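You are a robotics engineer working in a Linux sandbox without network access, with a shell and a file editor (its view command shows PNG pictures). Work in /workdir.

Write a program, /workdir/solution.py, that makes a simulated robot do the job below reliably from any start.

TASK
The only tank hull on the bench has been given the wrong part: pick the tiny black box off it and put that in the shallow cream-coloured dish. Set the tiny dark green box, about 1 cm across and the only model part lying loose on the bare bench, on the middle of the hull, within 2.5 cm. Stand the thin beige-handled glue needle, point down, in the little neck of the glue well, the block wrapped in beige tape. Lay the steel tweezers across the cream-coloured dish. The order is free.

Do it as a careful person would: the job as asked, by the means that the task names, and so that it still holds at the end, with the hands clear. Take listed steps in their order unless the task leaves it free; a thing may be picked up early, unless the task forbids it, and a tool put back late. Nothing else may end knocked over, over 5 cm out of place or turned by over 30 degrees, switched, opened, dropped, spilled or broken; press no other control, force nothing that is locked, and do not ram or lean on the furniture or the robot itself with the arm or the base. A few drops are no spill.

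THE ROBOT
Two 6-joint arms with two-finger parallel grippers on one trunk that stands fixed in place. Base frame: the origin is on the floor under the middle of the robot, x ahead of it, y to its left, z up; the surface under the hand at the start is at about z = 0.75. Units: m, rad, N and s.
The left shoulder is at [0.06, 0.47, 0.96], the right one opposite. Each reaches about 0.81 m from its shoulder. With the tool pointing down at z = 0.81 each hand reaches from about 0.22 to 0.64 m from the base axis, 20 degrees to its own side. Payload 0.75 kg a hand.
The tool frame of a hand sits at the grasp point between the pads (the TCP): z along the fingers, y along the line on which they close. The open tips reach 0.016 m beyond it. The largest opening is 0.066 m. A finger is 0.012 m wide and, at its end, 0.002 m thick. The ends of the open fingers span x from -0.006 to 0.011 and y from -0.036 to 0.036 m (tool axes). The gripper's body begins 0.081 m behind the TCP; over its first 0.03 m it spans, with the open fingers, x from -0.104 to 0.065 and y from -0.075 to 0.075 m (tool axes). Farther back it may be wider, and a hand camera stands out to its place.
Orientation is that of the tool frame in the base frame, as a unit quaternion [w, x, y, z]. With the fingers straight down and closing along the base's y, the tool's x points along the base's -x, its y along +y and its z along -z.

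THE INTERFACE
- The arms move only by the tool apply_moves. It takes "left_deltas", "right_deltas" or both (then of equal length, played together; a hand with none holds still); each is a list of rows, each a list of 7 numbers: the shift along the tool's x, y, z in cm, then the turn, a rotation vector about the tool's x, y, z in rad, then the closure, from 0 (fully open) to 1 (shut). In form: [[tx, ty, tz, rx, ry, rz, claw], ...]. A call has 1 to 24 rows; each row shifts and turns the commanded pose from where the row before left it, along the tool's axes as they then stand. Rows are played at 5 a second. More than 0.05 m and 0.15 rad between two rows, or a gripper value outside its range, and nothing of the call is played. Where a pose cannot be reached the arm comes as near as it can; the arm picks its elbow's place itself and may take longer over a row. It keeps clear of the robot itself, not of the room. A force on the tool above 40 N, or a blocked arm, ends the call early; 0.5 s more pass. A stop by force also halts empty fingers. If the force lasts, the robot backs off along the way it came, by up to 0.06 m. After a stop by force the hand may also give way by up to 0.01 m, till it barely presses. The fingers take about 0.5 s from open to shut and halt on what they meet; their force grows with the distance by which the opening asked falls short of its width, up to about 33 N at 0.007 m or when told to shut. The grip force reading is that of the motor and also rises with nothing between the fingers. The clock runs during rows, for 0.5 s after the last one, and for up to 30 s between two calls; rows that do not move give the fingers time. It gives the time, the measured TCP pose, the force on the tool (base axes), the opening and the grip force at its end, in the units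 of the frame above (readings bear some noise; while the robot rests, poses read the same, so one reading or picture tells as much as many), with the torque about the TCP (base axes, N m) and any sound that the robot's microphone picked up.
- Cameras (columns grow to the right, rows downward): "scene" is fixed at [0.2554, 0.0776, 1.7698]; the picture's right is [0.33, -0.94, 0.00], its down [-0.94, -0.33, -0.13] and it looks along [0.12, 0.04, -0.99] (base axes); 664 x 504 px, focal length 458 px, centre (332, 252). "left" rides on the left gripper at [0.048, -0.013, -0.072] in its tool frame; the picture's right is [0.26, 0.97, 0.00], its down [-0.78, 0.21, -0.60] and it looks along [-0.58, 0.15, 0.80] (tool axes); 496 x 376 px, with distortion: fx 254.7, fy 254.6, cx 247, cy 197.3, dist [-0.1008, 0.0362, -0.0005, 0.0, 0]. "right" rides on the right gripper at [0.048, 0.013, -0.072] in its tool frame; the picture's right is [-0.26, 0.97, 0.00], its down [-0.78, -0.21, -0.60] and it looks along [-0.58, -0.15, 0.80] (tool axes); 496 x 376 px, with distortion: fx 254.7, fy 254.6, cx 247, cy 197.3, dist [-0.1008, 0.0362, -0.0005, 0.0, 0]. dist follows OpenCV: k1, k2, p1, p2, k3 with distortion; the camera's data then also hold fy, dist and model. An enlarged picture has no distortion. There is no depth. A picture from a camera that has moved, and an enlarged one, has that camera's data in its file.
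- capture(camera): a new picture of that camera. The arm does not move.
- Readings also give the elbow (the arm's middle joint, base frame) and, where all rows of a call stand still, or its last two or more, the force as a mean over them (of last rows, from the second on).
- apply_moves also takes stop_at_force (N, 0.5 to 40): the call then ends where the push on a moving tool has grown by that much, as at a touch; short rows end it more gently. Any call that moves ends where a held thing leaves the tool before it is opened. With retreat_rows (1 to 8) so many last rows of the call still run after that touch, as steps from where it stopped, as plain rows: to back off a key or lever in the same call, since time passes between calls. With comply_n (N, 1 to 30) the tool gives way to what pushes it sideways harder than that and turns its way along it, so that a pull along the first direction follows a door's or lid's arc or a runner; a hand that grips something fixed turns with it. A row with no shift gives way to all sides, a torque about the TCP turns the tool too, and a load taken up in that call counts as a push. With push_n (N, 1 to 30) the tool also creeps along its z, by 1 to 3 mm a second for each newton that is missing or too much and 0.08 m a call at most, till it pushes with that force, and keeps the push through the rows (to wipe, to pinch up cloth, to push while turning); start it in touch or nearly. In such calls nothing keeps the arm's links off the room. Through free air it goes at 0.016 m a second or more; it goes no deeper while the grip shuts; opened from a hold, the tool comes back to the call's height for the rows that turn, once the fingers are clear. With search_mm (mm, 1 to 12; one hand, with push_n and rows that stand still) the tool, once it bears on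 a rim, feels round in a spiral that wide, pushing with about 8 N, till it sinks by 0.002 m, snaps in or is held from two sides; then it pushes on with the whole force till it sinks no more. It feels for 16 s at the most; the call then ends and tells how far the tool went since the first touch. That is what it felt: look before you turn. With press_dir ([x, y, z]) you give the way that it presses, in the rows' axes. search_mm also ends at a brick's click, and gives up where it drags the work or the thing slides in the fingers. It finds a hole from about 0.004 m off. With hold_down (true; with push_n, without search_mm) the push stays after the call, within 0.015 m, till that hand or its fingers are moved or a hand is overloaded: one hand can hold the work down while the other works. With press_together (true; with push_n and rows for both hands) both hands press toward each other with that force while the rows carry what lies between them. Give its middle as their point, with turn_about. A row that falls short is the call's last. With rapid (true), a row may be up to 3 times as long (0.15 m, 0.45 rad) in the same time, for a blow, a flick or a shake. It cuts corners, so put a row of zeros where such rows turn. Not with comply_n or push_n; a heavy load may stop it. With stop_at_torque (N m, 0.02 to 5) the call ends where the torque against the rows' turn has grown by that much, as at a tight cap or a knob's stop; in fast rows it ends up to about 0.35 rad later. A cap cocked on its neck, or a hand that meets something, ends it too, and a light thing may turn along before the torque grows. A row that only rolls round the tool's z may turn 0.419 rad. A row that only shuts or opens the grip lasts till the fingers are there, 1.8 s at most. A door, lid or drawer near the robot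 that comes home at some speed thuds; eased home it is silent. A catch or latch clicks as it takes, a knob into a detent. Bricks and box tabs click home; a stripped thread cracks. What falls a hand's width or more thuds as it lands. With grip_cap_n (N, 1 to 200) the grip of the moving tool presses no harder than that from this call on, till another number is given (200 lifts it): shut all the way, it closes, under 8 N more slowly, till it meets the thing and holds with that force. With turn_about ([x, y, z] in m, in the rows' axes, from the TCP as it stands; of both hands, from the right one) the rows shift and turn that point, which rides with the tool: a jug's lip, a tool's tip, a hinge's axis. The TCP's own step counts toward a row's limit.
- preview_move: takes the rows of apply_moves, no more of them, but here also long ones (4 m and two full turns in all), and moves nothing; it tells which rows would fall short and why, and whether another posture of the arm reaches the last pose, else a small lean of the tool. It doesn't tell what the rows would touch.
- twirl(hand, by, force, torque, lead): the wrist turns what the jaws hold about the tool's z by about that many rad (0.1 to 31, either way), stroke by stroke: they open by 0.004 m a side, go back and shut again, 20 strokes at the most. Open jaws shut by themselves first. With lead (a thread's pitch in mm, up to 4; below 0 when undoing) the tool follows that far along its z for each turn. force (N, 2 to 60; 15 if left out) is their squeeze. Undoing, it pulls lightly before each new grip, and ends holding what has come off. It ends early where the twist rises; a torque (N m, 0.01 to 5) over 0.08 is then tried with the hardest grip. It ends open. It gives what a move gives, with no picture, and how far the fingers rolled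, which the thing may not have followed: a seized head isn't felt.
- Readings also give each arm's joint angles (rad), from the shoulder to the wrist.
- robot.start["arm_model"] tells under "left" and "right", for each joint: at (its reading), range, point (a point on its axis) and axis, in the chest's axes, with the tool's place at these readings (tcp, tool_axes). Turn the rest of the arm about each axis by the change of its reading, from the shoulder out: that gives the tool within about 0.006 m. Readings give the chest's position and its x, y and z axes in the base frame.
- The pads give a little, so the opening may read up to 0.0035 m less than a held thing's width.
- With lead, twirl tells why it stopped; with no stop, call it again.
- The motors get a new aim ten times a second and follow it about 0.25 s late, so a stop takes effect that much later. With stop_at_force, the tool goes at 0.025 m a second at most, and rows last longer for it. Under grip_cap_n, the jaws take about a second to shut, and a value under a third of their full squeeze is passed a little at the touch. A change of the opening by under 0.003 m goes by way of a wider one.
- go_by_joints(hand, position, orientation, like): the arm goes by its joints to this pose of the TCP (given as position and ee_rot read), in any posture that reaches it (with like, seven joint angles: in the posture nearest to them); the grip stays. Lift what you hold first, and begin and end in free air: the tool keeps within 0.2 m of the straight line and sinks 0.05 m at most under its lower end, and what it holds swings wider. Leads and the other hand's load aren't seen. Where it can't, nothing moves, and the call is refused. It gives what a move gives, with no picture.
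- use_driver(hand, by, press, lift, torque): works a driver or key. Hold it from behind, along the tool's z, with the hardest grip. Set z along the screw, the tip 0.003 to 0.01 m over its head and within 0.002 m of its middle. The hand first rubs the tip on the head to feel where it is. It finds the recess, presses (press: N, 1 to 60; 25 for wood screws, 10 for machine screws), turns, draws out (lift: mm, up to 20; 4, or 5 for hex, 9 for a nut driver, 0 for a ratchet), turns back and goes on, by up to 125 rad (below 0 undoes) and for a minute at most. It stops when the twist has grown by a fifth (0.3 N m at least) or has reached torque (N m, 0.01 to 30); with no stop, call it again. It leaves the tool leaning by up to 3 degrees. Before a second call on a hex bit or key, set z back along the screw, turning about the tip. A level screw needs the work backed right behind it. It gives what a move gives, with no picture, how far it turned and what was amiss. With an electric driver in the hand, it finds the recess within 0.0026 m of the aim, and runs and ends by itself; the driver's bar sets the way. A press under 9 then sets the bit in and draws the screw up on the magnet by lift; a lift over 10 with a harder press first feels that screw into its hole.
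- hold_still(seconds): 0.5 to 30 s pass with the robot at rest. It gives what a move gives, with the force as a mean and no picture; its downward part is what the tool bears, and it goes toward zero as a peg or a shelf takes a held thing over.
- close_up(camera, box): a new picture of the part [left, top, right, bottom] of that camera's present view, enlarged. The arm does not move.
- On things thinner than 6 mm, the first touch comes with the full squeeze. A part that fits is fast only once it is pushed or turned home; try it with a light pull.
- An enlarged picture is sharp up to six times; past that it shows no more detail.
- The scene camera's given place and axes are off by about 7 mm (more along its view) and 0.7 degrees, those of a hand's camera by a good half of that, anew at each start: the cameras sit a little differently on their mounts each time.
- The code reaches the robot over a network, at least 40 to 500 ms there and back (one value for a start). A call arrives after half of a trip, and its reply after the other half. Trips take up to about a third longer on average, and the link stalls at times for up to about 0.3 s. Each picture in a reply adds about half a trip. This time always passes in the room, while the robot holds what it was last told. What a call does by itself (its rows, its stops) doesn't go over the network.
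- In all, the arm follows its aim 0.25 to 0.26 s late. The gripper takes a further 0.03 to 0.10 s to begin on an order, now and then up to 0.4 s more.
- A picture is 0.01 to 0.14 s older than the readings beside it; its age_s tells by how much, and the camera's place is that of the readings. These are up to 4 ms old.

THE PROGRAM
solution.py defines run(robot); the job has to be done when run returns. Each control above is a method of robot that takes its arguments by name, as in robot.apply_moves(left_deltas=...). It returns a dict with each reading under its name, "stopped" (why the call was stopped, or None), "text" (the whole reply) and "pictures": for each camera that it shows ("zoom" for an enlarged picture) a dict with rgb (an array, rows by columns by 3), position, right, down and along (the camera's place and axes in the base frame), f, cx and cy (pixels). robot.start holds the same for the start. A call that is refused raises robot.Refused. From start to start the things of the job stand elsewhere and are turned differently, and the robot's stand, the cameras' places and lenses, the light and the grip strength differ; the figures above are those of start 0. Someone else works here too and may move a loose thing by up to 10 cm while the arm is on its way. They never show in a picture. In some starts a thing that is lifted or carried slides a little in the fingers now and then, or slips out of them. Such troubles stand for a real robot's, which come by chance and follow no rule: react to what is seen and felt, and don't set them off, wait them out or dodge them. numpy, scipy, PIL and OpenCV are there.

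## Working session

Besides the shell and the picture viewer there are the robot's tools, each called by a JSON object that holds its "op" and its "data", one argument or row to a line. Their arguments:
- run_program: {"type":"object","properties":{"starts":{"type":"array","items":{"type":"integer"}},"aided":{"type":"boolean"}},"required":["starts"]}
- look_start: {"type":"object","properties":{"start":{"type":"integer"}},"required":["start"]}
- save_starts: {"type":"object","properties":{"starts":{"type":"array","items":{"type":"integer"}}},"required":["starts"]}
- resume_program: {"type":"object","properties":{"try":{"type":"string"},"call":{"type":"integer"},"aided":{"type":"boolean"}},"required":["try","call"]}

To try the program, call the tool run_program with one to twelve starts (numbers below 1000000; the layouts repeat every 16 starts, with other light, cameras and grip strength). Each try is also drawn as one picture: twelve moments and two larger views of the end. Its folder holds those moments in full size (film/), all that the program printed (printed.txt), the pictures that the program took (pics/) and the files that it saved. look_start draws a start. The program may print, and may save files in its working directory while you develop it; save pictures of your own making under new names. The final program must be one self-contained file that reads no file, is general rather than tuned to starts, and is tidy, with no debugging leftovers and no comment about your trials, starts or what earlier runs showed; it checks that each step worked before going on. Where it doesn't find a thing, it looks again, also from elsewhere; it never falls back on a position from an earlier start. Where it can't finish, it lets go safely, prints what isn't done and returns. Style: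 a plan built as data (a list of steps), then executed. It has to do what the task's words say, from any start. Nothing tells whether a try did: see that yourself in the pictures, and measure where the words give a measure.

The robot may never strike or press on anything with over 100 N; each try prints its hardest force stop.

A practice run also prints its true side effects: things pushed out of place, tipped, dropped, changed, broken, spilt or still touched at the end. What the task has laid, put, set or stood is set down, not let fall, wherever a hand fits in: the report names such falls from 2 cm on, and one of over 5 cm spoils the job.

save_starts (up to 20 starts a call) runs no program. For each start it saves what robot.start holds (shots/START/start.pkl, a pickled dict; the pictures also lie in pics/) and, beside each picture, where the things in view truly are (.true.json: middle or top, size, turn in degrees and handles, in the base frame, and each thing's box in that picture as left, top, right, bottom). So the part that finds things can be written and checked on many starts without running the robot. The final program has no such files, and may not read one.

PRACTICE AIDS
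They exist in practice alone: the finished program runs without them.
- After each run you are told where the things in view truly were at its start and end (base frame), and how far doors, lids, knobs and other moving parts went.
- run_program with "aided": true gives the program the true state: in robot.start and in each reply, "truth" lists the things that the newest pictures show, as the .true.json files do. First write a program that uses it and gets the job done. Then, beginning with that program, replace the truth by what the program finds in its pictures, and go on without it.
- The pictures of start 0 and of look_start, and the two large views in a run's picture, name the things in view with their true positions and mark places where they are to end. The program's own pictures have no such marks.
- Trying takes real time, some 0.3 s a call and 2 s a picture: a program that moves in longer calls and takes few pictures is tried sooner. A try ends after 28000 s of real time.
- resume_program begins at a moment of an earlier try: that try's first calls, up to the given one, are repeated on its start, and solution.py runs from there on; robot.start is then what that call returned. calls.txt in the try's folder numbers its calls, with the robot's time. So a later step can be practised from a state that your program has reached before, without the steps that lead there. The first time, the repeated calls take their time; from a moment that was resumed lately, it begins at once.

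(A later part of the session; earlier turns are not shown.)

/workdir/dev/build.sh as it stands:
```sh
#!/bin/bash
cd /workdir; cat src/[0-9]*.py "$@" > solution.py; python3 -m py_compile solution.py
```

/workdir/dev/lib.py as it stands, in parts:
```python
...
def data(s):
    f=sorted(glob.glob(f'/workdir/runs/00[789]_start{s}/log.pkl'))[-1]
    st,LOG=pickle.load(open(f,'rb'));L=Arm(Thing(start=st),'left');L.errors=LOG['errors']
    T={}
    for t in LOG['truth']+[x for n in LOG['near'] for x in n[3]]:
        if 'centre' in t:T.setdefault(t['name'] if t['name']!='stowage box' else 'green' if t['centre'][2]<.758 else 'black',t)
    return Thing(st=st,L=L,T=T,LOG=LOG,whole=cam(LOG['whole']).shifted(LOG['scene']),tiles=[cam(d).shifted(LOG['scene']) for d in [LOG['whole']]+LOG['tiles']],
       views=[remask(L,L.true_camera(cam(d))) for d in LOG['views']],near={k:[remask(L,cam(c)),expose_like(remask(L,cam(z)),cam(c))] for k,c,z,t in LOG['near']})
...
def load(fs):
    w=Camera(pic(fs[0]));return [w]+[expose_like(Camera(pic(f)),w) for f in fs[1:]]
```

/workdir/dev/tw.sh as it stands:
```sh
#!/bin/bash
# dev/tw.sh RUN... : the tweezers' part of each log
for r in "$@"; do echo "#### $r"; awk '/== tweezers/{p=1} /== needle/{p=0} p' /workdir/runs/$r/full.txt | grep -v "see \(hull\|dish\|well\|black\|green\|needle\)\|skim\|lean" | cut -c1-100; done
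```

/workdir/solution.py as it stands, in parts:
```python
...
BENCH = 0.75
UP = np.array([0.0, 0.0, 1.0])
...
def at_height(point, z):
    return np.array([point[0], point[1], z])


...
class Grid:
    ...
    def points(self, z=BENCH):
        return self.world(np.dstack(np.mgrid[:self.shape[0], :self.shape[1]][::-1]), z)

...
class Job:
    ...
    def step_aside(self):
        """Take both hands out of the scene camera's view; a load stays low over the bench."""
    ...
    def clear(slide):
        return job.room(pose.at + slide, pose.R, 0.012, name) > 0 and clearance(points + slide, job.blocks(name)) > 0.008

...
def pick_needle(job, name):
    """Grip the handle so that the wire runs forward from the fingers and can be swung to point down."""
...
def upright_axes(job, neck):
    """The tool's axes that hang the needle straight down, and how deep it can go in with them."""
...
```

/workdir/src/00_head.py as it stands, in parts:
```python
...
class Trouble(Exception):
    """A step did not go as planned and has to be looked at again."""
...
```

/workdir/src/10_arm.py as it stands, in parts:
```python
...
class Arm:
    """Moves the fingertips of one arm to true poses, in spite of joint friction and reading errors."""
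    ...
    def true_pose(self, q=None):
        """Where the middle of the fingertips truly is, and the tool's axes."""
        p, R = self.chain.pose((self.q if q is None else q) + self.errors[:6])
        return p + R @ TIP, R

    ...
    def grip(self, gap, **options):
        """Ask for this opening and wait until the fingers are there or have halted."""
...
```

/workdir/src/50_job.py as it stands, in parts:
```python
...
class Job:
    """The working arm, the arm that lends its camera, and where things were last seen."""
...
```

```bash
cd /workdir; dev/tw.sh 037_start184 037_start121 | cut -c1-200; grep STOP runs/037_start184/full.txt | cut -c1-700; for s in 168 137; do echo "### $s"; awk '/== needle/{p=1} p' runs/037_start$s/full.txt | grep "see needle\|gap\|Trouble\|tip\|axes" ; done
```

```text
#### 037_start184
== tweezers 1 246.3
  axes [371.  35. -10.] [54, 0, 8] 3.24
  axes [354.  35.   0.] [66, 0, 11] 2.46
  axes [298.  35.   0.] [66, 0, 11] 2.56
  axes [298.  35.   0.] [66, 0, 11] 2.52
  axes [298.  35.   0.] [66, 0, 7] 2.85
  slide 0.0 [-0.024  0.032  0.   ]
  touch [3.8, 3.3, 0.4, 0.5, -0.0] -0.0 [ 0.1 -0.4] [-17.1, 11.5, 5.9]
  gap 0.036 1.0 [ 3.1 -3.5  3.8] [-0.1 -3.1  0.5]
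  gap 0.0245 2.4 [ 3.5 -6.8  4.2] [ 0.1 -1.  -0.1]
  STOP ['t: 334.9', 'left_position: [0.65, 0.112, 0.7679]', 'left_ee_rot: [0.309, 0.049, 0.949, -0.0
Trouble: the left arm was stopped: stopped in row 2 (left hand): the held thing left the tool; the c
-- call 173
  see tweezers ([0.649, 0.1402, 0.753], 187, 0.99, False)
== tweezers 2 347.7
  axes [367.  30. -10.] [24, 0, 17] 1.22
  axes [367.  30. -10.] [24, 0, 17] 1.22
  see tweezers ([0.6467, 0.1412, 0.753], 187, 0.96, False)
  axes [367.  30. -10.] [24, 0, 17] 1.21
  touch [-0.2, -0.2] -0.2 [0.8 0.4] [-13.8, 9.1, 7.7]
  gap 0.0155 0.0 [0.3 0.3 5. ] [ 0.3 -0.9 -0.8]
  gap 0.0074 0.3 [ 0.6 -0.6  4.2] [-0.3  1.3 -0.5]
  gap 0.0036 12.4 [0.6 0.4 3.5] [ 0.6 -0.4 -0.2]
  gap 0.0036 12.8
  axes [-15.  30.   0.] [24, 0, 33] 0.53
  axes [-15.  30.   0.] [24, 0, 33] 0.53
  touch [0.8, 0.7] 0.7 [ 0.8 -1. ] [-17.8, 5.7, 5.5]
-- call 212
  see tweezers ([0.6323, 0.256, 0.766], 165, 0.79, np.True_)
#### 037_start121
== tweezers 1 269.0
  axes [ -2.  25. -10.] [32, 0, 10] 2.16
  axes [ 13.  20. -25.] [24, 0, 16] 4.39
  see tweezers ([0.6295, 0.0969, 0.753], 13, 1.0, False)
  axes [163. -25.   5.] [41, 0, 11] 2.25
  touch [4.6, 2.4, 1.8, -0.6, -0.6] -0.6 [-0.3 -1.1] [-2.5, 3.1, 8.2]
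  gap 0.0354 0.0 [-0.7 -0.5  3.8] [ 0.8 -1.4  0.1]
  gap 0.0238 0.2 [ 0.  -1.9  3.5] [-0.2  0.1 -0.3]
  gap 0.0146 0.0 [-0.2 -1.8  3.2] [0.3 0.3 0. ]
  gap 0.0078 0.1 [ 0.  -1.6  2.8] [-0.4 -0.5 -0.3]
  gap 0.0001 0.1 [-0.4 -2.1  2.4] [ 0.3  0.3 -0.1]
Trouble: the fingers do not hold the tweezers
-- call 196
  see tweezers ([0.6232, 0.1654, 0.753], 315, 0.95, False)
== tweezers 2 370.1
  axes [315.  30.   0.] [24, 0, 20] 0.55
  see tweezers ([0.6198, 0.1652, 0.753], 316, 0.95, False)
  axes [316.  25.   0.] [24, 0, 28] 0.54
  touch [-1.1, -1.2] -1.2 [-1.1  1.3] [-18.3, 7.9, 8.9]
  gap 0.0146 1.0 [-0.1  0.2  1. ] [-1.1 -1.7 -0.2]
  gap 0.0081 0.8 [-1.3 -1.5  0.8] [ 0.7 -0.8  0.1]
  gap 0.0034 9.2 [-0.4 -2.4  0.9] [-0.1 -0.3 -0. ]
  gap 0.0034 9.8
  axes [15. 25.  0.] [24, 0, 41] 0.5
  axes [15. 25.  0.] [24, 0, 41] 0.51
  touch [0.1, -1.0, -0.9] -0.9 [ 1.  -1.4] [0.6, -2.4, 6.9]
-- call 247
  see tweezers ([0.47, 0.3629, 0.766], 16, 0.81, np.True_)
  STOP ['t: 334.9', 'left_position: [0.65, 0.112, 0.7679]', 'left_ee_rot: [0.309, 0.049, 0.949, -0.027]', 'left_force: [-15.4, 12.1, 1.5]', 'left_mean force: [-1.51, -1.24, 10.4]', 'left_wrist_torque: [-0.18, -0.34, -0.17]', 'left_finger_gap: 0.0176', 'left_grasp_force: 0.0', 'left_joint angles: [0.625, 1.166, 0.0, 0.726, -0.428, 0.726, 0.768]', 'left_elbow: [0.302, 0.296, 1.0221]', "left joints allow a turn about the tool's z of: [3.84, -2.269]", 'stopped in row 2 (left hand): the held thing left the tool; the commanded pose is now the measured one']
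### 168
  axes [270. -22.   0.] [15, 0, 17] 0.06
  see needle ([0.3218, 0.1141, 0.752], 90, 0.97, False)
  axes [270. -22.   0.] [15, 0, 17] 0.06
  gap 0.011 2.4 [ 1.3 -0.8  3.3] [-0.7 -0.3  0.1]
  gap 0.0067 1.9 [ 0.6 -1.   3.3] [ 0.1 -0.   0. ]
  gap 0.0 3.6 [ 0.7 -1.   3.4] [ 0.1 -0.1  0. ]
Trouble: the fingers do not hold the needle
  see needle ([0.2526, 0.1007, 0.752], 113, 0.85, False)
  axes [293. -22.   0.] [15, 0, 26] 0.04
  see needle ([0.2521, 0.1011, 0.752], 113, 0.88, False)
  axes [293. -22.   0.] [15, 0, 26] 0.04
  gap 0.0103 0.1 [-0.6  0.4  3.9] [ 0.8 -0.6 -0.1]
  gap 0.0062 0.1 [ 0.3 -0.2  3.8] [ 0.3 -0.1 -0.1]
  gap 0.0035 11.2 [ 0.6 -0.2  3.4] [0.2 0.  0. ]
  gap 0.0035 11.1
  axes [-45.  68.   0.] [30, 0, 14] 0.02
  axes [-45.  68.   0.] [30, 0, 19] 0.02
  axes [-45.  68.   0.] [30, 0, 24] 0.02
  tip [ 0.  -1.7 -9.5]
  see needle None
### 137
  axes [270. -22.   0.] [15, 0, 15] 0.06
  see needle ([0.3105, 0.1113, 0.752], 90, 0.99, False)
  axes [270. -22.   0.] [15, 0, 15] 0.06
  gap 0.0104 1.5 [-0.2 -0.9  3.6] [-1.7 -0.1 -0.6]
  gap 0.0059 3.6 [-1.9 -1.   3.1] [-0.7 -0.1  0.3]
  gap 0.0 7.8 [-2.6 -1.1  3.4] [ 0.2 -0.1 -0. ]
Trouble: the fingers do not hold the needle
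  see needle ([0.2391, 0.0986, 0.752], 119, 0.85, False)
  axes [299. -22.   0.] [15, 0, 30] 0.04
  see needle ([0.2381, 0.0999, 0.752], 119, 0.95, False)
  axes [299. -22.   0.] [15, 0, 31] 0.04
  gap 0.0098 0.2 [-0.2  0.3  3.9] [-1.  -0.2  0.1]
  gap 0.0061 0.0 [-1.1  0.1  4. ] [-0.5 -0.1 -0.1]
  gap 0.0032 14.0 [-1.6 -0.1  3.9] [-1.6 -0.9 -0.1]
  gap 0.0032 13.6
  axes [-45.  68.   0.] [30, 0, 14] 0.01
  axes [-45.  68.   0.] [30, 0, 19] 0.01
  axes [-45.  68.   0.] [30, 0, 24] 0.01
  tip [-2.3 -1.3 -9. ]
  see needle None
```

```bash
cd /workdir; grep -H "Trouble" runs/02[2-9]*/full.txt runs/03*/full.txt | grep -v "^runs/028" | sed 's/runs.//; s/.full.txt//' | cut -c1-130 | awk -F: '{k=$3 $4; gsub(/[-0-9.\[\] ]+$/,"",k); c[k]++; w[k]=w[k]" "$1} END{for(k in c) print c[k], k, "|", substr(w[k],1,260)}' | sort -rn; echo; grep -H "  needle \[" runs/03[4-7]*/full.txt | awk '{print}' | sed 's/runs.//; s/.full.txt//' | cut -c1-90 | awk '{k=$1; n[k]++} END{for(k in n) if(n[k]>3) print k, n[k]}'
```

```text
11  the fingers do not hold the tweezers |  029_start40 031_start52 032_start56 034_start120 034_start56 034_start73 034_start88 035_start101 035_start105 035_start136 037_start121
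10  there is no room for the hand at |  022_start42 022_start42 022_start42 022_start42 022_start42 035_start105 035_start105 035_start105 035_start105 035_start105
10  no picture shows the tweezers |  029_start40 029_start40 029_start40 029_start40 029_start40 032_start56 032_start56 032_start56 032_start56 032_start56
6  a close look does not show the tweezers |  031_start56 031_start56 031_start56 031_start56 031_start56 031_start56
4  the fingers do not hold the needle |  031_start49 032_start61 037_start137 037_start168
3  the tweezers lay too far off and need a new grip |  036_start105 037_start137 037_start168
2  |  027_start42 036_start105
1  the needle is not where it was |  022_start31
1  the needle is not in the fingers |  022_start42
1  the left arm was stopped stopped in row 9 (left hand) |  022_start29
1  the left arm was stopped stopped in row 2 (left hand) |  037_start184
1  the green box is not seen on the hull |  022_start35
1  the fingers do not get down beside the tweezers |  031_start40
```

```bash
cd /workdir; grep -h -B7 -A12 "Trouble" runs/022_start29/full.txt | cut -c1-170 | grep -v "see \(hull\|dish\|well\|black\|green\)"; echo; grep -h -B9 -A9 "Trouble" runs/031_start49/full.txt | cut -c1-150| grep -v "see \(hull\|dish\|well\|black\|green\)"; echo; grep -h "  needle \[" runs/03[4-7]*/full.txt | awk 'NR%3==2' | head -40 | cut -c1-70
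```

```text
  touch [0.2, 0.2] 0.2 [ 0.2 -0.5] [-13.1, 6.3, 8.0]
  gap 0.0071 0.8 [-11.8, 7.6, 6.2] [ 0.3 -0.7 -0.3]
  touch [0.3, 0.2] 0.2 [ 1.1 -0.5] [-22.8, 11.8, 6.0]
  gap 0.0032 14.3 [-14.2, 7.0, 7.0] [0.4 0.1 0. ]
  gap 0.0032 13.6
  axes [-60.  35.   0.] 0.72
  STOP ['t: 297.5', 'left_position: [0.5797, 0.2887, 0.8108]', 'left_ee_rot: [0.238, 0.41, 0.868, -0.148]', 'left_force: [-15.4, 3.7, 3.9]', 'left_wrist_torque: [-0.11, 0
Trouble: the left arm was stopped: stopped in row 9 (left hand): the held thing left the tool; the commanded pose is now the measured one
-- call 174
  see tweezers ([0.6205, 0.1762, 0.753], 310, 0.95, False)
  see needle ([0.3174, 0.114, 0.752], 90, 0.94, False)
== tweezers 2 304.8
  axes [310.  25.   0.] 0.52
  see tweezers ([0.6176, 0.178, 0.753], 309, 0.95, False)
  axes [309.  25.   0.] 0.47

  see needle ([0.3289, 0.114, 0.752], 90, 0.99, False)
  axes [270. -22.   0.] [15, 0, 17] 0.06
  touch [0.8, 0.6, 0.6] 0.6 [ 0.1 -0.2] [-7.4, 11.3, 6.5]
  skim [1.5, 1.1, 1.0, 0.7, 0.5] [-2.3, 3.8, 4.9]
  gap 0.0092 2.4 [ 0.9 -2.2  2.9] [-0.  -0.4 -0.5]
  skim [-0.0] [1.3, -5.3, 5.2]
  gap 0.007 0.9 [ 0.9 -2.6  2.4] [0.1 0.1 0. ]
  skim [-0.0] [-2.2, 1.8, 4.8]
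  gap 0.0 2.5 [ 1.  -2.5  2.4] [ 1.6 -0.7  3.3]
Trouble: the fingers do not hold the needle
-- call 242
  see tweezers ([0.4942, 0.3246, 0.766], 316, 0.75, np.True_)
  see needle ([0.3298, 0.1145, 0.752], 92, 0.96, False)
== needle 2 410.9

  needle [ 0.1 -0.2  0.3] [-0.006 -0.017 -1.   ] 0.1
  needle [ 0.7 -0.3 -0. ] [-0.002  0.008 -1.   ] 0.2
  needle [ 0.   0.5 -0.4] [-0.017 -0.021 -1.   ] 0.2
  needle [-0.1 -0.4  0.7] [ 0.02   0.001 -1.   ] 0.2
  needle [ 1.1 -1.9  1.2] [-0.002 -0.014 -1.   ] 0.6
  needle [ 0.1 -0.7  0.7] [-0.02  -0.019 -1.   ] 0.0
  needle [ 0.7 -0.2  0.2] [ 0.013 -0.006 -1.   ] 0.4
  needle [-0.1  0.1 -0.1] [-0.032 -0.005 -0.999] 0.1
  needle [ 0.2  0.8 -0.4] [ 0.01  -0.004 -1.   ] 0.3
  needle [ 0.1  0.3 -0.2] [ 0.016 -0.    -1.   ] 0.1
  needle [ 0.7 -0.7  1.3] [ 0.003 -0.009 -1.   ] 0.5
  needle [-0.1 -0.7 -0.4] [-0.031 -0.009 -0.999] 0.4
  needle [-0.5 -0.2 -0.2] [-0.003  0.003 -1.   ] 0.0
  needle [ 0.8 -0.8  0.6] [-0.008 -0.006 -1.   ] 0.1
  needle [ 0.2  0.9 -0.2] [-0.017 -0.006 -1.   ] 0.3
  needle [ 0.   1.1 -0.6] [ 0.009  0.014 -1.   ] 0.4
  needle [ 0.5 -2.1  2. ] [ 0.005 -0.004 -1.   ] 0.4
  needle [ 0.7  0.7 -1.1] [ 0.017  0.005 -1.   ] 0.1
  needle [ 0.4  0.5 -0.7] [-0.003 -0.01  -1.   ] 0.2
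  needle [ 0.2 -0.6  0.5] [-0.006 -0.005 -1.   ] 0.1
  needle [ 1.  -0.  -0.3] [ 0.007  0.019 -1.   ] 0.1
  needle [ 0.6  0.5 -0.8] [ 0.011 -0.002 -1.   ] 0.2
  needle [ 0.5 -0.   1.6] [-0.005  0.046 -0.999] 0.7
  needle [ 0.4 -1.   1.5] [ 0.009 -0.013 -1.   ] 0.1
  needle [-1.4 -0.3  0.9] [-0.001 -0.023 -1.   ] 0.9
  needle [-0.5  0.1 -0.6] [-0.009 -0.04  -0.999] 0.0
  needle [ 0.4 -0.   0.3] [-0.008 -0.002 -1.   ] 0.1
```

```bash
cd /workdir; cat > dev/drop.py <<'E'
TRIES = 9
DROPS = {'black box': 2, 'green box': 2, 'tweezers': 2, 'needle': 2}
_go, _follow, _drop = Job.go, Arm.follow, Thing(armed=None, rng=None, count=collections.Counter(), nth=0, last=None)
def go(job, p, R, *a, **k):
    d = _drop
    d.rng = d.rng or np.random.default_rng(int(job.arm.read_pose[0][0] * 1e6 + job.arm.errors[0] * 1e7) % 100000)
    if job.held and d.count[job.held.name] < DROPS.get(job.held.name, 0):
        if d.last is not job.held:
            d.last, d.nth = job.held, 0 if job.held.name == 'needle' else d.rng.integers(2)
        if d.nth == 0:
            d.armed = job.held.name; d.count[job.held.name] += 1
        d.nth -= 1
    _go(job, p, R, *a, **k)
def follow(arm, path):
    d = _drop
    if not d.armed: return _follow(arm, path)
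    name, d.armed = d.armed, None
    out = _follow(arm, path[:max(1, int(len(path) * d.rng.uniform(0.1, 1.0) ** 0.6))])
    gap = arm.gap; arm.grip(0.012); arm.grip(gap)
    raise Trouble(f'(test) {name} let fall at {arm.true_pose()[0].round(3)}')
Job.go, Arm.follow = go, follow
E
dev/build.sh dev/dbg.py dev/drop.py
```

```text
(no output)
```

{"op": "run_program", "data": {
  "starts": [110,113,114,101]
}}

```text
start 110: the program ran to its end; ended at 1067 s after 657 calls; force stops 0; side effects: none; picture: runs/038_start110/film.png
truly, at the start (base frame, m): glue needle middle [0.32, 0.136, 0.752], turned 0.0 degrees; taped glue well middle [0.327, 0.0, 0.769], turned -90.0 degrees; stowage box middle [0.43, 0.17, 0.765], turned -90.0 degrees; dish flaps top [0.46, 0.342, 0.751], turned -82.0 degrees; stowage box middle [0.419, 0.271, 0.751], turned -68.0 degrees; glue-stained reject hull middle [0.43, 0.17, 0.759], turned 0.0 degrees; steel tweezers middle [0.66, 0.236, 0.754], turned 167.0 degrees; taped flap dish middle [0.46, 0.342, 0.756], turned -82.0 degrees; lid middle [0.474, -0.002, 0.868], turned 70.0 degrees; lid middle [0.5, 0.05, 0.878], turned -134.0 degrees; glue bottle middle [0.474, -0.002, 0.811], turned 70.0 degrees; glue remover bottle middle [0.5, 0.05, 0.816], turned -134.0 degrees; hatch cover middle [0.383, -0.066, 0.752], turned -90.0 degrees; hatch cover middle [0.395, -0.06, 0.752], turned -50.0 degrees; mud flap middle [0.458, 0.364, 0.754], turned -162.0 degrees; hatch cover middle [0.404, -0.069, 0.755], turned -20.0 degrees
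truly, at the end (base frame, m): taped glue well middle [0.327, 0.0, 0.769], turned -90.0 degrees; stowage box middle [0.491, 0.323, 0.753], turned 180.0 degrees; dish flaps top [0.46, 0.342, 0.751], turned -82.0 degrees; glue-stained reject hull middle [0.431, 0.17, 0.759], turned 0.0 degrees; steel tweezers middle [0.453, 0.343, 0.767], turned -165.0 degrees; taped flap dish middle [0.46, 0.342, 0.756], turned -82.0 degrees; counting scale middle [0.31, -0.68, 0.759], turned -87.0 degrees; reject bin middle [0.555, -0.47, 0.813], turned -90.0 degrees; counting scale tare button middle [0.227, -0.739, 0.769], slid to -0.0 (shut 0.0, open 0.002); hatch dish middle [0.286, -0.221, 0.757], turned -90.0 degrees; masking tape middle [0.605, -0.32, 0.762], turned -90.0 degrees
truly, parts that move: counting scale tare button slides from 0 (shut) to 2 (open) mm: -0 at the start, -0 to -0 on the way, -0 at the end; dial turns from 0 (shut) to 355 (open) degrees: 0 at the start, 0 to 0 on the way, 0 at the end; tweezer arm turns from 0 (shut) to 6 (open) degrees: -0 at the start, -0 to 6.1 on the way, -0 at the end
Trouble: (test) black box let fall at [0.459 0.285 0.804]
Trouble: (test) black box let fall at [0.472 0.329 0.804]
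Trouble: (test) green box let fall at [0.425 0.166 0.789]
Trouble: (test) tweezers let fall at [0.454 0.341 0.787]
Trouble: (test) needle let fall at [0.318 0.007 0.856]
Trouble: no picture shows the needle
Trouble: no picture shows the needle
Trouble: no picture shows the needle
Trouble: no picture shows the needle
Trouble: no picture shows the needle
Trouble: no picture shows the needle
Trouble: no picture shows the needle
Trouble: no picture shows the needle
Not done: stand the needle in the glue well

start 113: the program ran to its end; ended at 1140 s after 796 calls; force stops 0; side effects: hook was pushed out of place; picture: runs/038_start113/film.png
truly, at the start (base frame, m): glue needle middle [0.32, 0.136, 0.752], turned 0.0 degrees; taped glue well middle [0.327, 0.0, 0.769], turned -90.0 degrees; stowage box middle [0.43, 0.17, 0.765], turned -90.0 degrees; dish flaps top [0.485, 0.325, 0.751], turned 75.0 degrees; stowage box middle [0.302, 0.309, 0.751], turned -29.0 degrees; glue-stained reject hull middle [0.43, 0.17, 0.759], turned 0.0 degrees; steel tweezers middle [0.626, 0.149, 0.754], turned 23.0 degrees; taped flap dish middle [0.485, 0.325, 0.756], turned 75.0 degrees; lid middle [0.474, -0.002, 0.868], turned 70.0 degrees; black dipping cap middle [0.274, 0.023, 0.754], turned -90.0 degrees; lid middle [0.5, 0.05, 0.878], turned -134.0 degrees; hook dish middle [0.261, -0.062, 0.757], turned -90.0 degrees; glue bottle middle [0.474, -0.002, 0.811], turned 70.0 degrees; hatch cover middle [0.395, -0.06, 0.752], turned -50.0 degrees; hatch cover middle [0.387, -0.093, 0.752], turned 30.0 degrees; wheel dish middle [0.407, -0.079, 0.757], turned -90.0 degrees
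truly, at the end (base frame, m): taped glue well middle [0.327, 0.008, 0.769], turned -83.0 degrees; stowage box middle [0.501, 0.292, 0.753], turned -144.0 degrees; dish flaps top [0.485, 0.325, 0.751], turned 75.0 degrees; glue-stained reject hull middle [0.431, 0.171, 0.759], turned 0.0 degrees; steel tweezers middle [0.493, 0.323, 0.771], turned -16.0 degrees; taped flap dish middle [0.485, 0.325, 0.756], turned 75.0 degrees; counting scale middle [0.31, -0.68, 0.759], turned -87.0 degrees; counting scale tare button middle [0.227, -0.739, 0.769], slid to -0.0 (shut 0.0, open 0.002); reject bin middle [0.555, -0.47, 0.813], turned -90.0 degrees; hatch dish middle [0.286, -0.22, 0.757], turned -90.0 degrees; dial middle [0.59, 0.71, 0.798], turned to 0.0 degrees (shut 0.0, open 355.0); masking tape middle [0.605, -0.32, 0.762], turned -90.0 degrees
truly, parts that move: dial turns from 0 (shut) to 355 (open) degrees: 0 at the start, 0 to 0 on the way, 0 at the end; tweezer arm turns from 0 (shut) to 6 (open) degrees: -0 at the start, -0 to 6.1 on the way, -0 at the end; counting scale tare button slides from 0 (shut) to 2 (open) mm: -0 at the start, -0 to -0 on the way, -0 at the end
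Trouble: (test) black box let fall at [0.491 0.279 0.802]
Trouble: (test) black box let fall at [0.499 0.305 0.788]
Trouble: (test) green box let fall at [0.35  0.274 0.783]
Trouble: (test) green box let fall at [0.442 0.174 0.788]
Trouble: the fingers do not hold the tweezers
Trouble: (test) tweezers let fall at [0.569 0.282 0.796]
Trouble: (test) tweezers let fall at [0.506 0.328 0.807]
Trouble: (test) needle let fall at [ 0.301 -0.034  0.832]
Trouble: a close look does not show the needle
Trouble: a close look does not show the needle
Trouble: the left arm was stopped: stopped in row 5 (left hand): the held thing left the tool; the commanded pose is now the measured one
Trouble: no picture shows the needle
Trouble: no picture shows the needle
Trouble: no picture shows the needle
Trouble: no picture shows the needle
Trouble: no picture shows the needle
Not done: stand the needle in the glue well

start 114: the program ran to its end; ended at 720 s after 417 calls; force stops 0; side effects: glue needle was dropped, not set down; something was spilt; picture: runs/038_start114/film.png
truly, at the start (base frame, m): glue needle middle [0.32, 0.136, 0.752], turned 0.0 degrees; taped glue well middle [0.366, 0.051, 0.769], turned 82.0 degrees; stowage box middle [0.43, 0.17, 0.765], turned -90.0 degrees; dish flaps top [0.397, 0.263, 0.751], turned -86.0 degrees; glue-stained reject hull middle [0.43, 0.17, 0.759], turned 0.0 degrees; steel tweezers middle [0.58, 0.132, 0.754], turned 153.0 degrees; taped flap dish middle [0.397, 0.263, 0.756], turned -86.0 degrees; lid middle [0.474, -0.002, 0.868], turned 70.0 degrees; lid middle [0.5, 0.05, 0.878], turned -134.0 degrees; glue bottle middle [0.474, -0.002, 0.811], turned 70.0 degrees; hatch cover middle [0.383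, -0.066, 0.752], turned -90.0 degrees; hatch cover middle [0.387, -0.082, 0.755], turned 110.0 degrees; hatch cover middle [0.395, -0.06, 0.752], turned -50.0 degrees; hatch cover middle [0.404, -0.069, 0.755], turned -20.0 degrees; spare wheel middle [0.387, -0.081, 0.753], turned -90.0 degrees; hatch cover middle [0.396, -0.092, 0.755], turned -80.0 degrees
truly, at the end (base frame, m): glue needle middle [0.37, 0.045, 0.788], turned -22.0 degrees; taped glue well middle [0.366, 0.051, 0.769], turned 82.0 degrees; stowage box middle [0.401, 0.263, 0.755], turned 5.0 degrees; dish flaps top [0.397, 0.263, 0.751], turned -86.0 degrees; stowage box middle [0.429, 0.168, 0.765], turned -90.0 degrees; glue-stained reject hull middle [0.429, 0.171, 0.759], turned 0.0 degrees; steel tweezers middle [0.393, 0.263, 0.767], turned -165.0 degrees; taped flap dish middle [0.397, 0.263, 0.756], turned -86.0 degrees; counting scale middle [0.31, -0.68, 0.759], turned -87.0 degrees; reject bin middle [0.555, -0.47, 0.813], turned -90.0 degrees; counting scale tare button middle [0.227, -0.739, 0.769], slid to -0.0 (shut 0.0, open 0.002); hatch dish middle [0.286, -0.221, 0.757], turned -90.0 degrees; masking tape middle [0.605, -0.32, 0.762], turned -90.0 degrees; plate dish middle [0.33, -0.134, 0.757], turned -90.0 degrees
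truly, parts that move: dial turns from 0 (shut) to 355 (open) degrees: 0 at the start, 0 to 0 on the way, 0 at the end; tweezer arm turns from 0 (shut) to 6 (open) degrees: -0 at the start, -0 to 6.1 on the way, -0 at the end; drying fan vanes turns from 0 (shut) to 180 (open) degrees: 0 at the start, 0 to 0 on the way, 0 at the end; counting scale tare button slides from 0 (shut) to 2 (open) mm: -0 at the start, -0 to -0 on the way, -0 at the end
Trouble: (test) black box let fall at [0.43  0.237 0.804]
Trouble: (test) green box let fall at [0.449 0.171 0.788]
Trouble: the fingers do not hold the tweezers
Trouble: (test) tweezers let fall at [0.418 0.263 0.79 ]
Trouble: (test) needle let fall at [0.358 0.007 0.851]
Trouble: the fingers do not hold the needle
Trouble: (test) needle let fall at [0.39  0.024 0.893]
Trouble: a close look does not show the needle

start 101: the program ran to its end; ended at 1129 s after 690 calls; force stops 0; side effects: none; picture: runs/038_start101/film.png
truly, at the start (base frame, m): glue needle middle [0.32, 0.136, 0.752], turned 0.0 degrees; taped glue well middle [0.327, 0.0, 0.769], turned -90.0 degrees; stowage box middle [0.43, 0.17, 0.765], turned -90.0 degrees; dish flaps top [0.557, 0.276, 0.751], turned 151.0 degrees; glue-stained reject hull middle [0.43, 0.17, 0.759], turned 0.0 degrees; steel tweezers middle [0.443, 0.113, 0.754], turned 175.0 degrees; taped flap dish middle [0.557, 0.276, 0.756], turned 151.0 degrees; lid middle [0.474, -0.002, 0.868], turned 70.0 degrees; lid middle [0.5, 0.05, 0.878], turned -134.0 degrees; glue bottle middle [0.474, -0.002, 0.811], turned 70.0 degrees; hatch cover middle [0.383, -0.066, 0.752], turned -90.0 degrees; hatch cover middle [0.395, -0.06, 0.752], turned -50.0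 degrees; hatch cover middle [0.387, -0.082, 0.755], turned 110.0 degrees; hatch cover middle [0.404, -0.069, 0.755], turned -20.0 degrees; wheel dish middle [0.407, -0.079, 0.757], turned -90.0 degrees; hatch cover middle [0.396, -0.092, 0.755], turned -80.0 degrees
truly, at the end (base frame, m): glue needle middle [0.342, -0.038, 0.765], turned 49.0 degrees; taped glue well middle [0.327, 0.0, 0.769], turned -90.0 degrees; stowage box middle [0.568, 0.273, 0.756], turned 165.0 degrees; dish flaps top [0.557, 0.276, 0.751], turned 151.0 degrees; stowage box middle [0.434, 0.171, 0.765], turned 91.0 degrees; glue-stained reject hull middle [0.431, 0.17, 0.759], turned 0.0 degrees; steel tweezers middle [0.557, 0.274, 0.771], turned 164.0 degrees; taped flap dish middle [0.557, 0.276, 0.756], turned 151.0 degrees; counting scale middle [0.31, -0.68, 0.759], turned -87.0 degrees; counting scale tare button middle [0.227, -0.739, 0.769], slid to -0.0 (shut 0.0, open 0.002); reject bin middle [0.555, -0.47, 0.813], turned -90.0 degrees; hatch dish middle [0.286, -0.221, 0.757], turned -90.0 degrees; masking tape middle [0.605, -0.32, 0.762], turned -90.0 degrees
truly, parts that move: tweezer arm turns from 0 (shut) to 6 (open) degrees: -0 at the start, -0 to 6.1 on the way, -0 at the end; dial turns from 0 (shut) to 355 (open) degrees: 0 at the start, 0 to 0 on the way, 0 at the end; counting scale tare button slides from 0 (shut) to 2 (open) mm: -0 at the start, -0 to -0 on the way, -0 at the end
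Trouble: (test) black box let fall at [0.568 0.268 0.807]
Trouble: (test) green box let fall at [0.364 0.193 0.79 ]
Trouble: (test) green box let fall at [0.433 0.165 0.788]
Trouble: (test) tweezers let fall at [0.51  0.182 0.792]
Trouble: the fingers do not hold the tweezers
Trouble: (test) tweezers let fall at [0.559 0.269 0.809]
Trouble: (test) needle let fall at [ 0.316 -0.014  0.866]
Trouble: no picture shows the needle
Trouble: no picture shows the needle
Trouble: no picture shows the needle
Trouble: no picture shows the needle
Trouble: no picture shows the needle
Trouble: no picture shows the needle
Trouble: no picture shows the needle
Trouble: no picture shows the needle
Not done: stand the needle in the glue well
```

```bash
cd /workdir; awk '/== needle/{p=1} p' runs/038_start114/full.txt | grep -v "see \(hull\|dish\|black\|green\|tweezers\)\|skim\|lean" | cut -c1-120; awk '/== needle/{p=1} p' runs/038_start113/full.txt | grep -v "see \(hull\|dish\|black\|green\|tweezers\)\|skim\|lean" | cut -c1-120 | head -40
```

```text
== needle 1 380.7
  axes [270. -10.   8.] [15, 0, 12] 0.46
  see needle ([0.3386, 0.1156, 0.752], 90, 0.99, False)
  axes [270. -10.   8.] [15, 0, 13] 0.4
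  touch [-0.8, -1.2] -1.2 [-0.2  0. ] [-0.6, 1.6, 8.4]
  gap 0.0091 0.5 [-1.2  0.6  1. ] [-0.5  0.2 -0.5]
  gap 0.0078 0.1 [-1.7  0.8  0.4] [0.8 0.2 0.1]
  gap 0.003 11.3 [-0.9  0.9  0.5] [-0.2 -0.1 -0.4]
  gap 0.003 10.9
  axes [-45.  75.   0.] [30, 0, 1] 2.22
  axes [-45.  75.   0.] [30, 0, 6] 1.21
  axes [-45.  80.   0.] [30, 0, 4] 0.76
Trouble: (test) needle let fall at [0.358 0.007 0.851]
-- call 244
  see well ([0.385, 0.048, 0.789], 85, 0.83, '')
  see needle ([0.3181, 0.0111, 0.752], 86, 0.89, False)
== needle 2 443.6
  axes [266.  -6.   0.] [15, 0, 17] 0.27
  see needle ([0.3164, 0.0112, 0.752], 85, 0.76, False)
  axes [265.  -6.   0.] [15, 0, 19] 0.27
  touch [5.1, 4.7, 2.7, 2.7, 2.7, 2.6, 2.7] 2.7 [ 1.9 -2.7] [-0.3, 2.9, 13.3]
  gap 0.009 0.3 [ 2.9 -2.7  3.2] [-0.2 -0.9 -0.7]
  gap 0.0067 0.4 [ 2.7 -3.5  2.5] [ 0.  -0.5 -0.1]
  gap 0.0 1.9 [ 2.7 -4.1  2.4] [-0.2  0.1 -0.2]
Trouble: the fingers do not hold the needle
-- call 288
  see well ([0.385, 0.048, 0.789], 85, 0.83, '')
  see needle ([0.3219, 0.0099, 0.752], 86, 0.98, False)
== needle 3 512.1
  axes [266.  -6.   0.] [15, 0, 13] 0.27
  see needle ([0.3204, 0.0105, 0.752], 85, 0.98, False)
  axes [265.  -6.   0.] [15, 0, 15] 0.27
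  touch [1.1, -0.2, -2.6, -2.6] -2.6 [0.2 0.5] [-2.1, 3.2, 7.8]
  gap 0.0103 1.4 [ 2.3 -3.4 -2.2] [-1.   0.4  0.1]
  gap 0.0053 0.7 [ 1.4 -3.1 -2. ] [-0.7  0.3 -0. ]
  gap 0.0028 14.1 [ 0.8 -2.7 -2. ] [ 0.3 -0.3  0. ]
  gap 0.0028 13.8
  axes [-45.  79.   0.] [30, 0, -1] 2.85
  axes [-45.  79.   0.] [30, 0, 4] 1.34
Trouble: (test) needle let fall at [0.39  0.024 0.893]
-- call 331
  see well ([0.385, 0.048, 0.789], 85, 0.83, '')
  see needle ([0.4094, -0.0147, 0.752], 85, 0.86, False)
== needle 4 582.3
  axes [265. -10.  24.] [15, 6, 2] 3.07
  see needle None
Trouble: a close look does not show the needle
-- call 345
  see well ([0.385, 0.0481, 0.789], 85, 0.83, '')
  see needle ([0.4093, -0.0146, 0.752], 85, 0.86, False)
== needle 5 612.3
  axes [265. -10.  24.] [15, 6, 2] 3.11
  see needle ([0.4081, -0.0113, 0.752], 86, 0.88, False)
  axes [266.  -6.  16.] [15, 6, -1] 4.03
  touch [-1.6, -2.2, -2.2] -2.2 [-0.6  1.3] [-10.0, 17.3, 9.2]
  gap 0.0101 0.0 [ 0.4 -3.3  1.1] [-0.1 -1.2 -0.8]
  gap 0.0061 0.0 [ 0.3 -4.5  0.3] [-0.2 -0.3  0. ]
  gap 0.0032 13.4 [ 0.  -5.   0.1] [ 1.1 -0.2 -0.9]
  gap 0.0032 14.3
  axes [-45.  79.   0.] [30, 0, 0] 2.47
  axes [-45.  79.   0.] [30, 0, 5] 1.26
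  axes [-45.  84.   0.] [30, 0, 3] 0.8
  side 50 [-1.4 -0.8  0. ] 0.59 0.88
  side 115 [-1.3 -4.7  0. ] 0.76 0.91
  needle [-2.  -1.2 -0.7] [-0.022 -0.024  0.999] 0.4
  side 115 [-1.3 -4.5  0. ] 0.77 0.88
  side 50 [-1.5 -1.8  0. ] 0.59 0.86
  needle [0.6 0.7 0.8] [ 0.017  0.037 -0.999] 0.3
  tip [-0.3  0.6 -9.6]
  side 50 [-1.4 -1.7  0. ] 0.61 0.94
  side 115 [-1.8 -4.4  0. ] 0.75 0.86
  needle [ 6.3 -2.2 -1. ] [ 0.02  -0.194  0.981] 0.2
-- call 408
  see well ([0.3849, 0.048, 0.789], 85, 0.83, '')
  see needle None
Done: put the black box in the dish
Done: set the green box on the middle of the hull
Done: lay the tweezers across the dish
Done: stand the needle in the glue well
real s 950 cpu 120 {'apply_moves': 741, 'capture': 35, 'close_up': 42, 'go_by_joints': 11} 417
== needle 1 631.6
  axes [271. -22.   0.] [15, 0, 17] 0.06
  see needle ([0.333, 0.1167, 0.752], 90, 0.97, False)
  axes [270. -22.   0.] [15, 0, 17] 0.06
  touch [0.2, 0.1] 0.1 [ 0.  -0.4] [0.2, 0.2, 8.3]
  gap 0.0117 0.7 [ 0.5 -1.   2.2] [ 1.2 -0.5 -0.2]
  gap 0.0074 0.3 [ 1.7 -1.5  2. ] [ 0.1 -0.1  0. ]
  gap 0.0031 13.6 [ 1.8 -1.6  2. ] [-0.1 -0.3 -0.1]
  gap 0.0031 14.0
  axes [-45.  68.   0.] [30, 0, 14] 0.01
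  axes [-45.  68.   0.] [30, 0, 19] 0.01
  axes [-45.  68.   0.] [30, 0, 24] 0.01
Trouble: (test) needle let fall at [ 0.301 -0.034  0.832]
-- call 427
  see well ([0.3414, 0.0075, 0.789], 95, 0.89, '')
  see needle None
== needle 2 697.3
  see needle None
  see needle None
  see needle ([0.3205, -0.0437, 0.752], 117, 0.69, False)
  axes [297.  10.  24.] [10, -6, -2] 7.52
  see needle None
Trouble: a close look does not show the needle
-- call 454
  see well ([0.3414, 0.0074, 0.789], 95, 0.89, '')
  see needle None
== needle 3 734.8
  see needle None
  see needle None
  see needle None
  see needle ([0.3206, -0.0436, 0.752], 117, 0.67, False)
  axes [297.  10.  24.] [10, -6, -2] 7.57
  see needle None
Trouble: a close look does not show the needle
-- call 485
  see well ([0.3415, 0.0074, 0.789], 95, 0.9, '')
  see needle None
== needle 4 779.5
  see needle None
  see needle None
```

View /workdir/runs/038_start114/film.png

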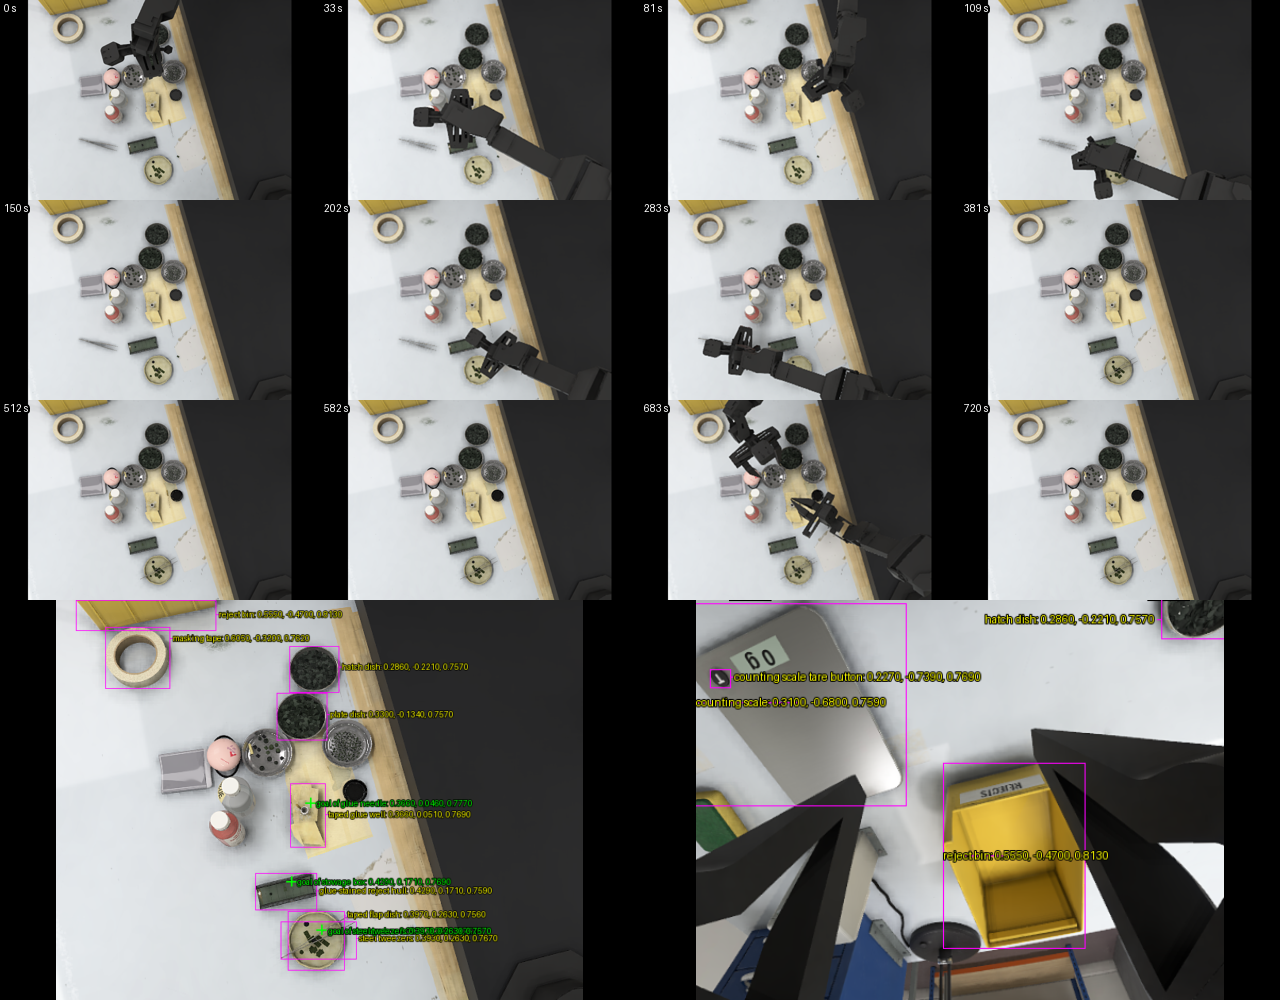

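```bash
cd /workdir/dev; export OMP_NUM_THREADS=1; ./build.sh dev/dbg.py; cat > /tmp/swing.py <<'E'
import sys,time; sys.path.insert(0,'/workdir/dev')
from lib import *
import solution as S
S.DEBUG=0
for s in (0,2,9,12):
    D=data(s);job=Job(Thing(start=D.st,Refused=KeyError));job.arm.errors=D.L.errors
    job.map=D.tiles; job.lids,job.seen=pickle.load(open(f'/tmp/seen{s}.pkl','rb'))
    job.seen.pop('tweezers');log=[]
    def follow(self,path,**o):
        q0=self.q;self.q=np.array(path[-1]);log.extend(path);return q0,self.q,np.zeros(6)
    def grip(self,gap,**o):self.gap=gap;self.opening=max(gap,.004);self.squeeze=10
    Arm.follow=follow;Arm.push=lambda *a:None;Arm.grip=grip;Arm.examine=lambda *a:None;S.skim=lambda *a:True
    job.update=lambda n,*a:job.seen[n]
    job.step_aside();pick_needle(job,'needle');q0=job.arm.q.copy();neck=job.seen['well'].at
    depth,R=upright_axes(job,neck);goal=neck+0.016*UP-R@job.held.points[-1];here=job.arm.true_pose()[0]
    def show(tag):
        P=np.array([(lambda p,R:p+R@job.held.points[3])(*job.arm.true_pose(q)) for q in log])
        print(s,tag,len(P),' '.join('%d,%d,%d'%tuple(1e3*(p-at_height(neck,BENCH))) for p in P[::max(1,len(P)//9)]),'q4',np.round([log[0][4],min(q[4] for q in log),log[-1][4]],2))
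    log.clear();job.go(goal,R,margin=.01);show('direct')
    for share in (1.3,1,.75):
        job.arm.q=q0.copy();log.clear();p=goal+share*at_height(here-neck,0)
        try:job.go(p,R,margin=.01);show('via%.1f'%share);log.clear();job.go(goal,R,margin=.01);show('   then')
        except Trouble as e:print(s,share,e)
E
python3 /tmp/swing.py
```

```text
0 direct 26 -5,114,44 -5,114,78 -5,114,112 -11,96,113 -25,58,87 -38,22,72 -47,-7,66 -49,-30,68 -44,-42,76 -33,-41,89 -17,-27,105 0,0,125 0,0,104 q4 [ 1.42 -0.68 -0.68]
0 via1.3 28 -5,114,45 -5,114,97 -5,114,149 -6,89,109 -11,69,87 -14,62,82 -11,73,95 -7,107,121 -6,143,131 -6,143,104 q4 [ 1.43 -0.9  -0.9 ]
0    then 6 2,116,104 7,88,104 8,59,104 6,30,104 0,0,104 0,0,104 q4 [-0.86 -0.86 -0.68]
0 via1.0 28 -5,114,45 -5,114,97 -5,114,149 -13,81,108 -22,52,86 -26,38,83 -22,44,96 -11,75,122 -5,110,131 -5,110,104 q4 [ 1.43 -0.85 -0.85]
0    then 5 1,83,104 3,56,104 3,28,104 0,0,104 0,0,104 q4 [-0.81 -0.81 -0.68]
0 via0.8 28 -5,114,45 -5,114,97 -5,114,149 -17,74,108 -29,39,87 -34,19,84 -28,20,98 -14,48,123 -3,82,131 -3,82,104 q4 [ 1.43 -0.8  -0.8 ]
0    then 4 0,55,104 1,28,104 0,0,104 0,0,104 q4 [-0.76 -0.76 -0.68]
2 direct 27 -45,74,45 -45,74,97 -45,74,149 -43,25,108 -40,-14,88 -32,-37,88 -18,-37,104 -3,-13,133 0,0,118 q4 [ 1.13 -0.96 -0.96]
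2 via1.3 28 -45,74,45 -45,74,97 -45,74,149 -51,38,104 -58,13,79 -61,5,74 -60,19,88 -57,55,117 -59,90,131 -59,90,104 q4 [ 1.13 -1.24 -1.24]
2    then 5 -43,67,102 -28,44,101 -14,22,102 0,0,104 0,0,104 q4 [-1.17 -1.17 -0.96]
2 via1.0 28 -45,74,45 -45,74,97 -45,74,149 -49,36,105 -54,8,82 -55,-3,77 -51,6,91 -46,37,119 -45,69,131 -45,69,104 q4 [ 1.13 -1.17 -1.17]
2    then 4 -29,46,103 -14,22,103 0,0,104 0,0,104 q4 [-1.1  -1.1  -0.96]
2 via0.8 27 -45,74,45 -45,74,97 -45,74,149 -48,31,104 -51,0,82 -49,-11,81 -42,0,99 -34,35,131 -34,52,118 q4 [ 1.13 -1.12 -1.12]
2    then 3 -16,25,103 0,0,104 0,0,104 q4 [-1.04 -1.04 -0.96]
9 direct 28 -31,77,45 -31,77,97 -31,77,149 -41,31,108 -51,-11,88 -50,-40,86 -38,-48,100 -16,-28,124 0,0,131 0,0,104 q4 [ 1.38 -0.75 -0.75]
9 via1.3 28 -31,77,45 -31,77,97 -31,77,149 -42,45,108 -54,20,86 -60,9,83 -56,20,96 -46,56,121 -40,94,131 -40,94,104 q4 [ 1.38 -0.95 -0.95]
9    then 5 -28,71,103 -18,47,103 -8,23,103 0,0,104 0,0,104 q4 [-0.9  -0.9  -0.75]
9 via1.0 28 -31,77,45 -31,77,97 -31,77,149 -42,42,108 -53,13,86 -58,-1,83 -52,4,96 -39,36,122 -31,72,131 -31,72,104 q4 [ 1.38 -0.9  -0.9 ]
9    then 4 -19,48,104 -9,24,104 0,0,104 0,0,104 q4 [-0.85 -0.85 -0.75]
9 via0.8 28 -31,77,45 -31,77,97 -31,77,149 -41,39,108 -52,7,86 -56,-11,84 -48,-8,97 -33,20,122 -23,54,131 -23,54,104 q4 [ 1.38 -0.86 -0.86]
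9    then 3 -10,27,104 0,0,104 0,0,104 q4 [-0.8  -0.8  -0.75]
12 direct 26 -6,115,44 -6,115,78 -6,115,112 -10,98,113 -20,64,87 -28,32,71 -34,4,63 -35,-16,64 -31,-28,71 -23,-30,85 -11,-20,103 0,0,125 0,0,104 q4 [ 1.28 -0.77 -0.77]
12 via1.3 28 -6,115,45 -6,115,97 -6,115,149 2,102,110 6,91,87 7,88,82 6,96,94 0,120,120 -8,144,131 -8,144,104 q4 [ 1.28 -1.01 -1.01]
12    then 6 2,118,104 8,91,104 10,62,104 7,31,104 0,0,104 0,0,104 q4 [-0.96 -0.96 -0.77]
12 via1.0 28 -6,115,45 -6,115,97 -6,115,149 -5,91,109 -7,70,86 -8,59,81 -6,63,94 -5,85,120 -6,111,131 -6,111,104 q4 [ 1.28 -0.95 -0.95]
12    then 5 0,85,104 4,57,104 4,29,104 0,0,104 0,0,104 q4 [-0.9  -0.9  -0.77]
12 via0.8 28 -6,115,45 -6,115,97 -6,115,149 -10,83,108 -16,55,86 -18,38,82 -14,37,95 -8,57,121 -4,83,131 -4,83,104 q4 [ 1.28 -0.9  -0.9 ]
12    then 4 0,56,104 2,28,104 0,0,104 0,0,104 q4 [-0.86 -0.86 -0.77]
```

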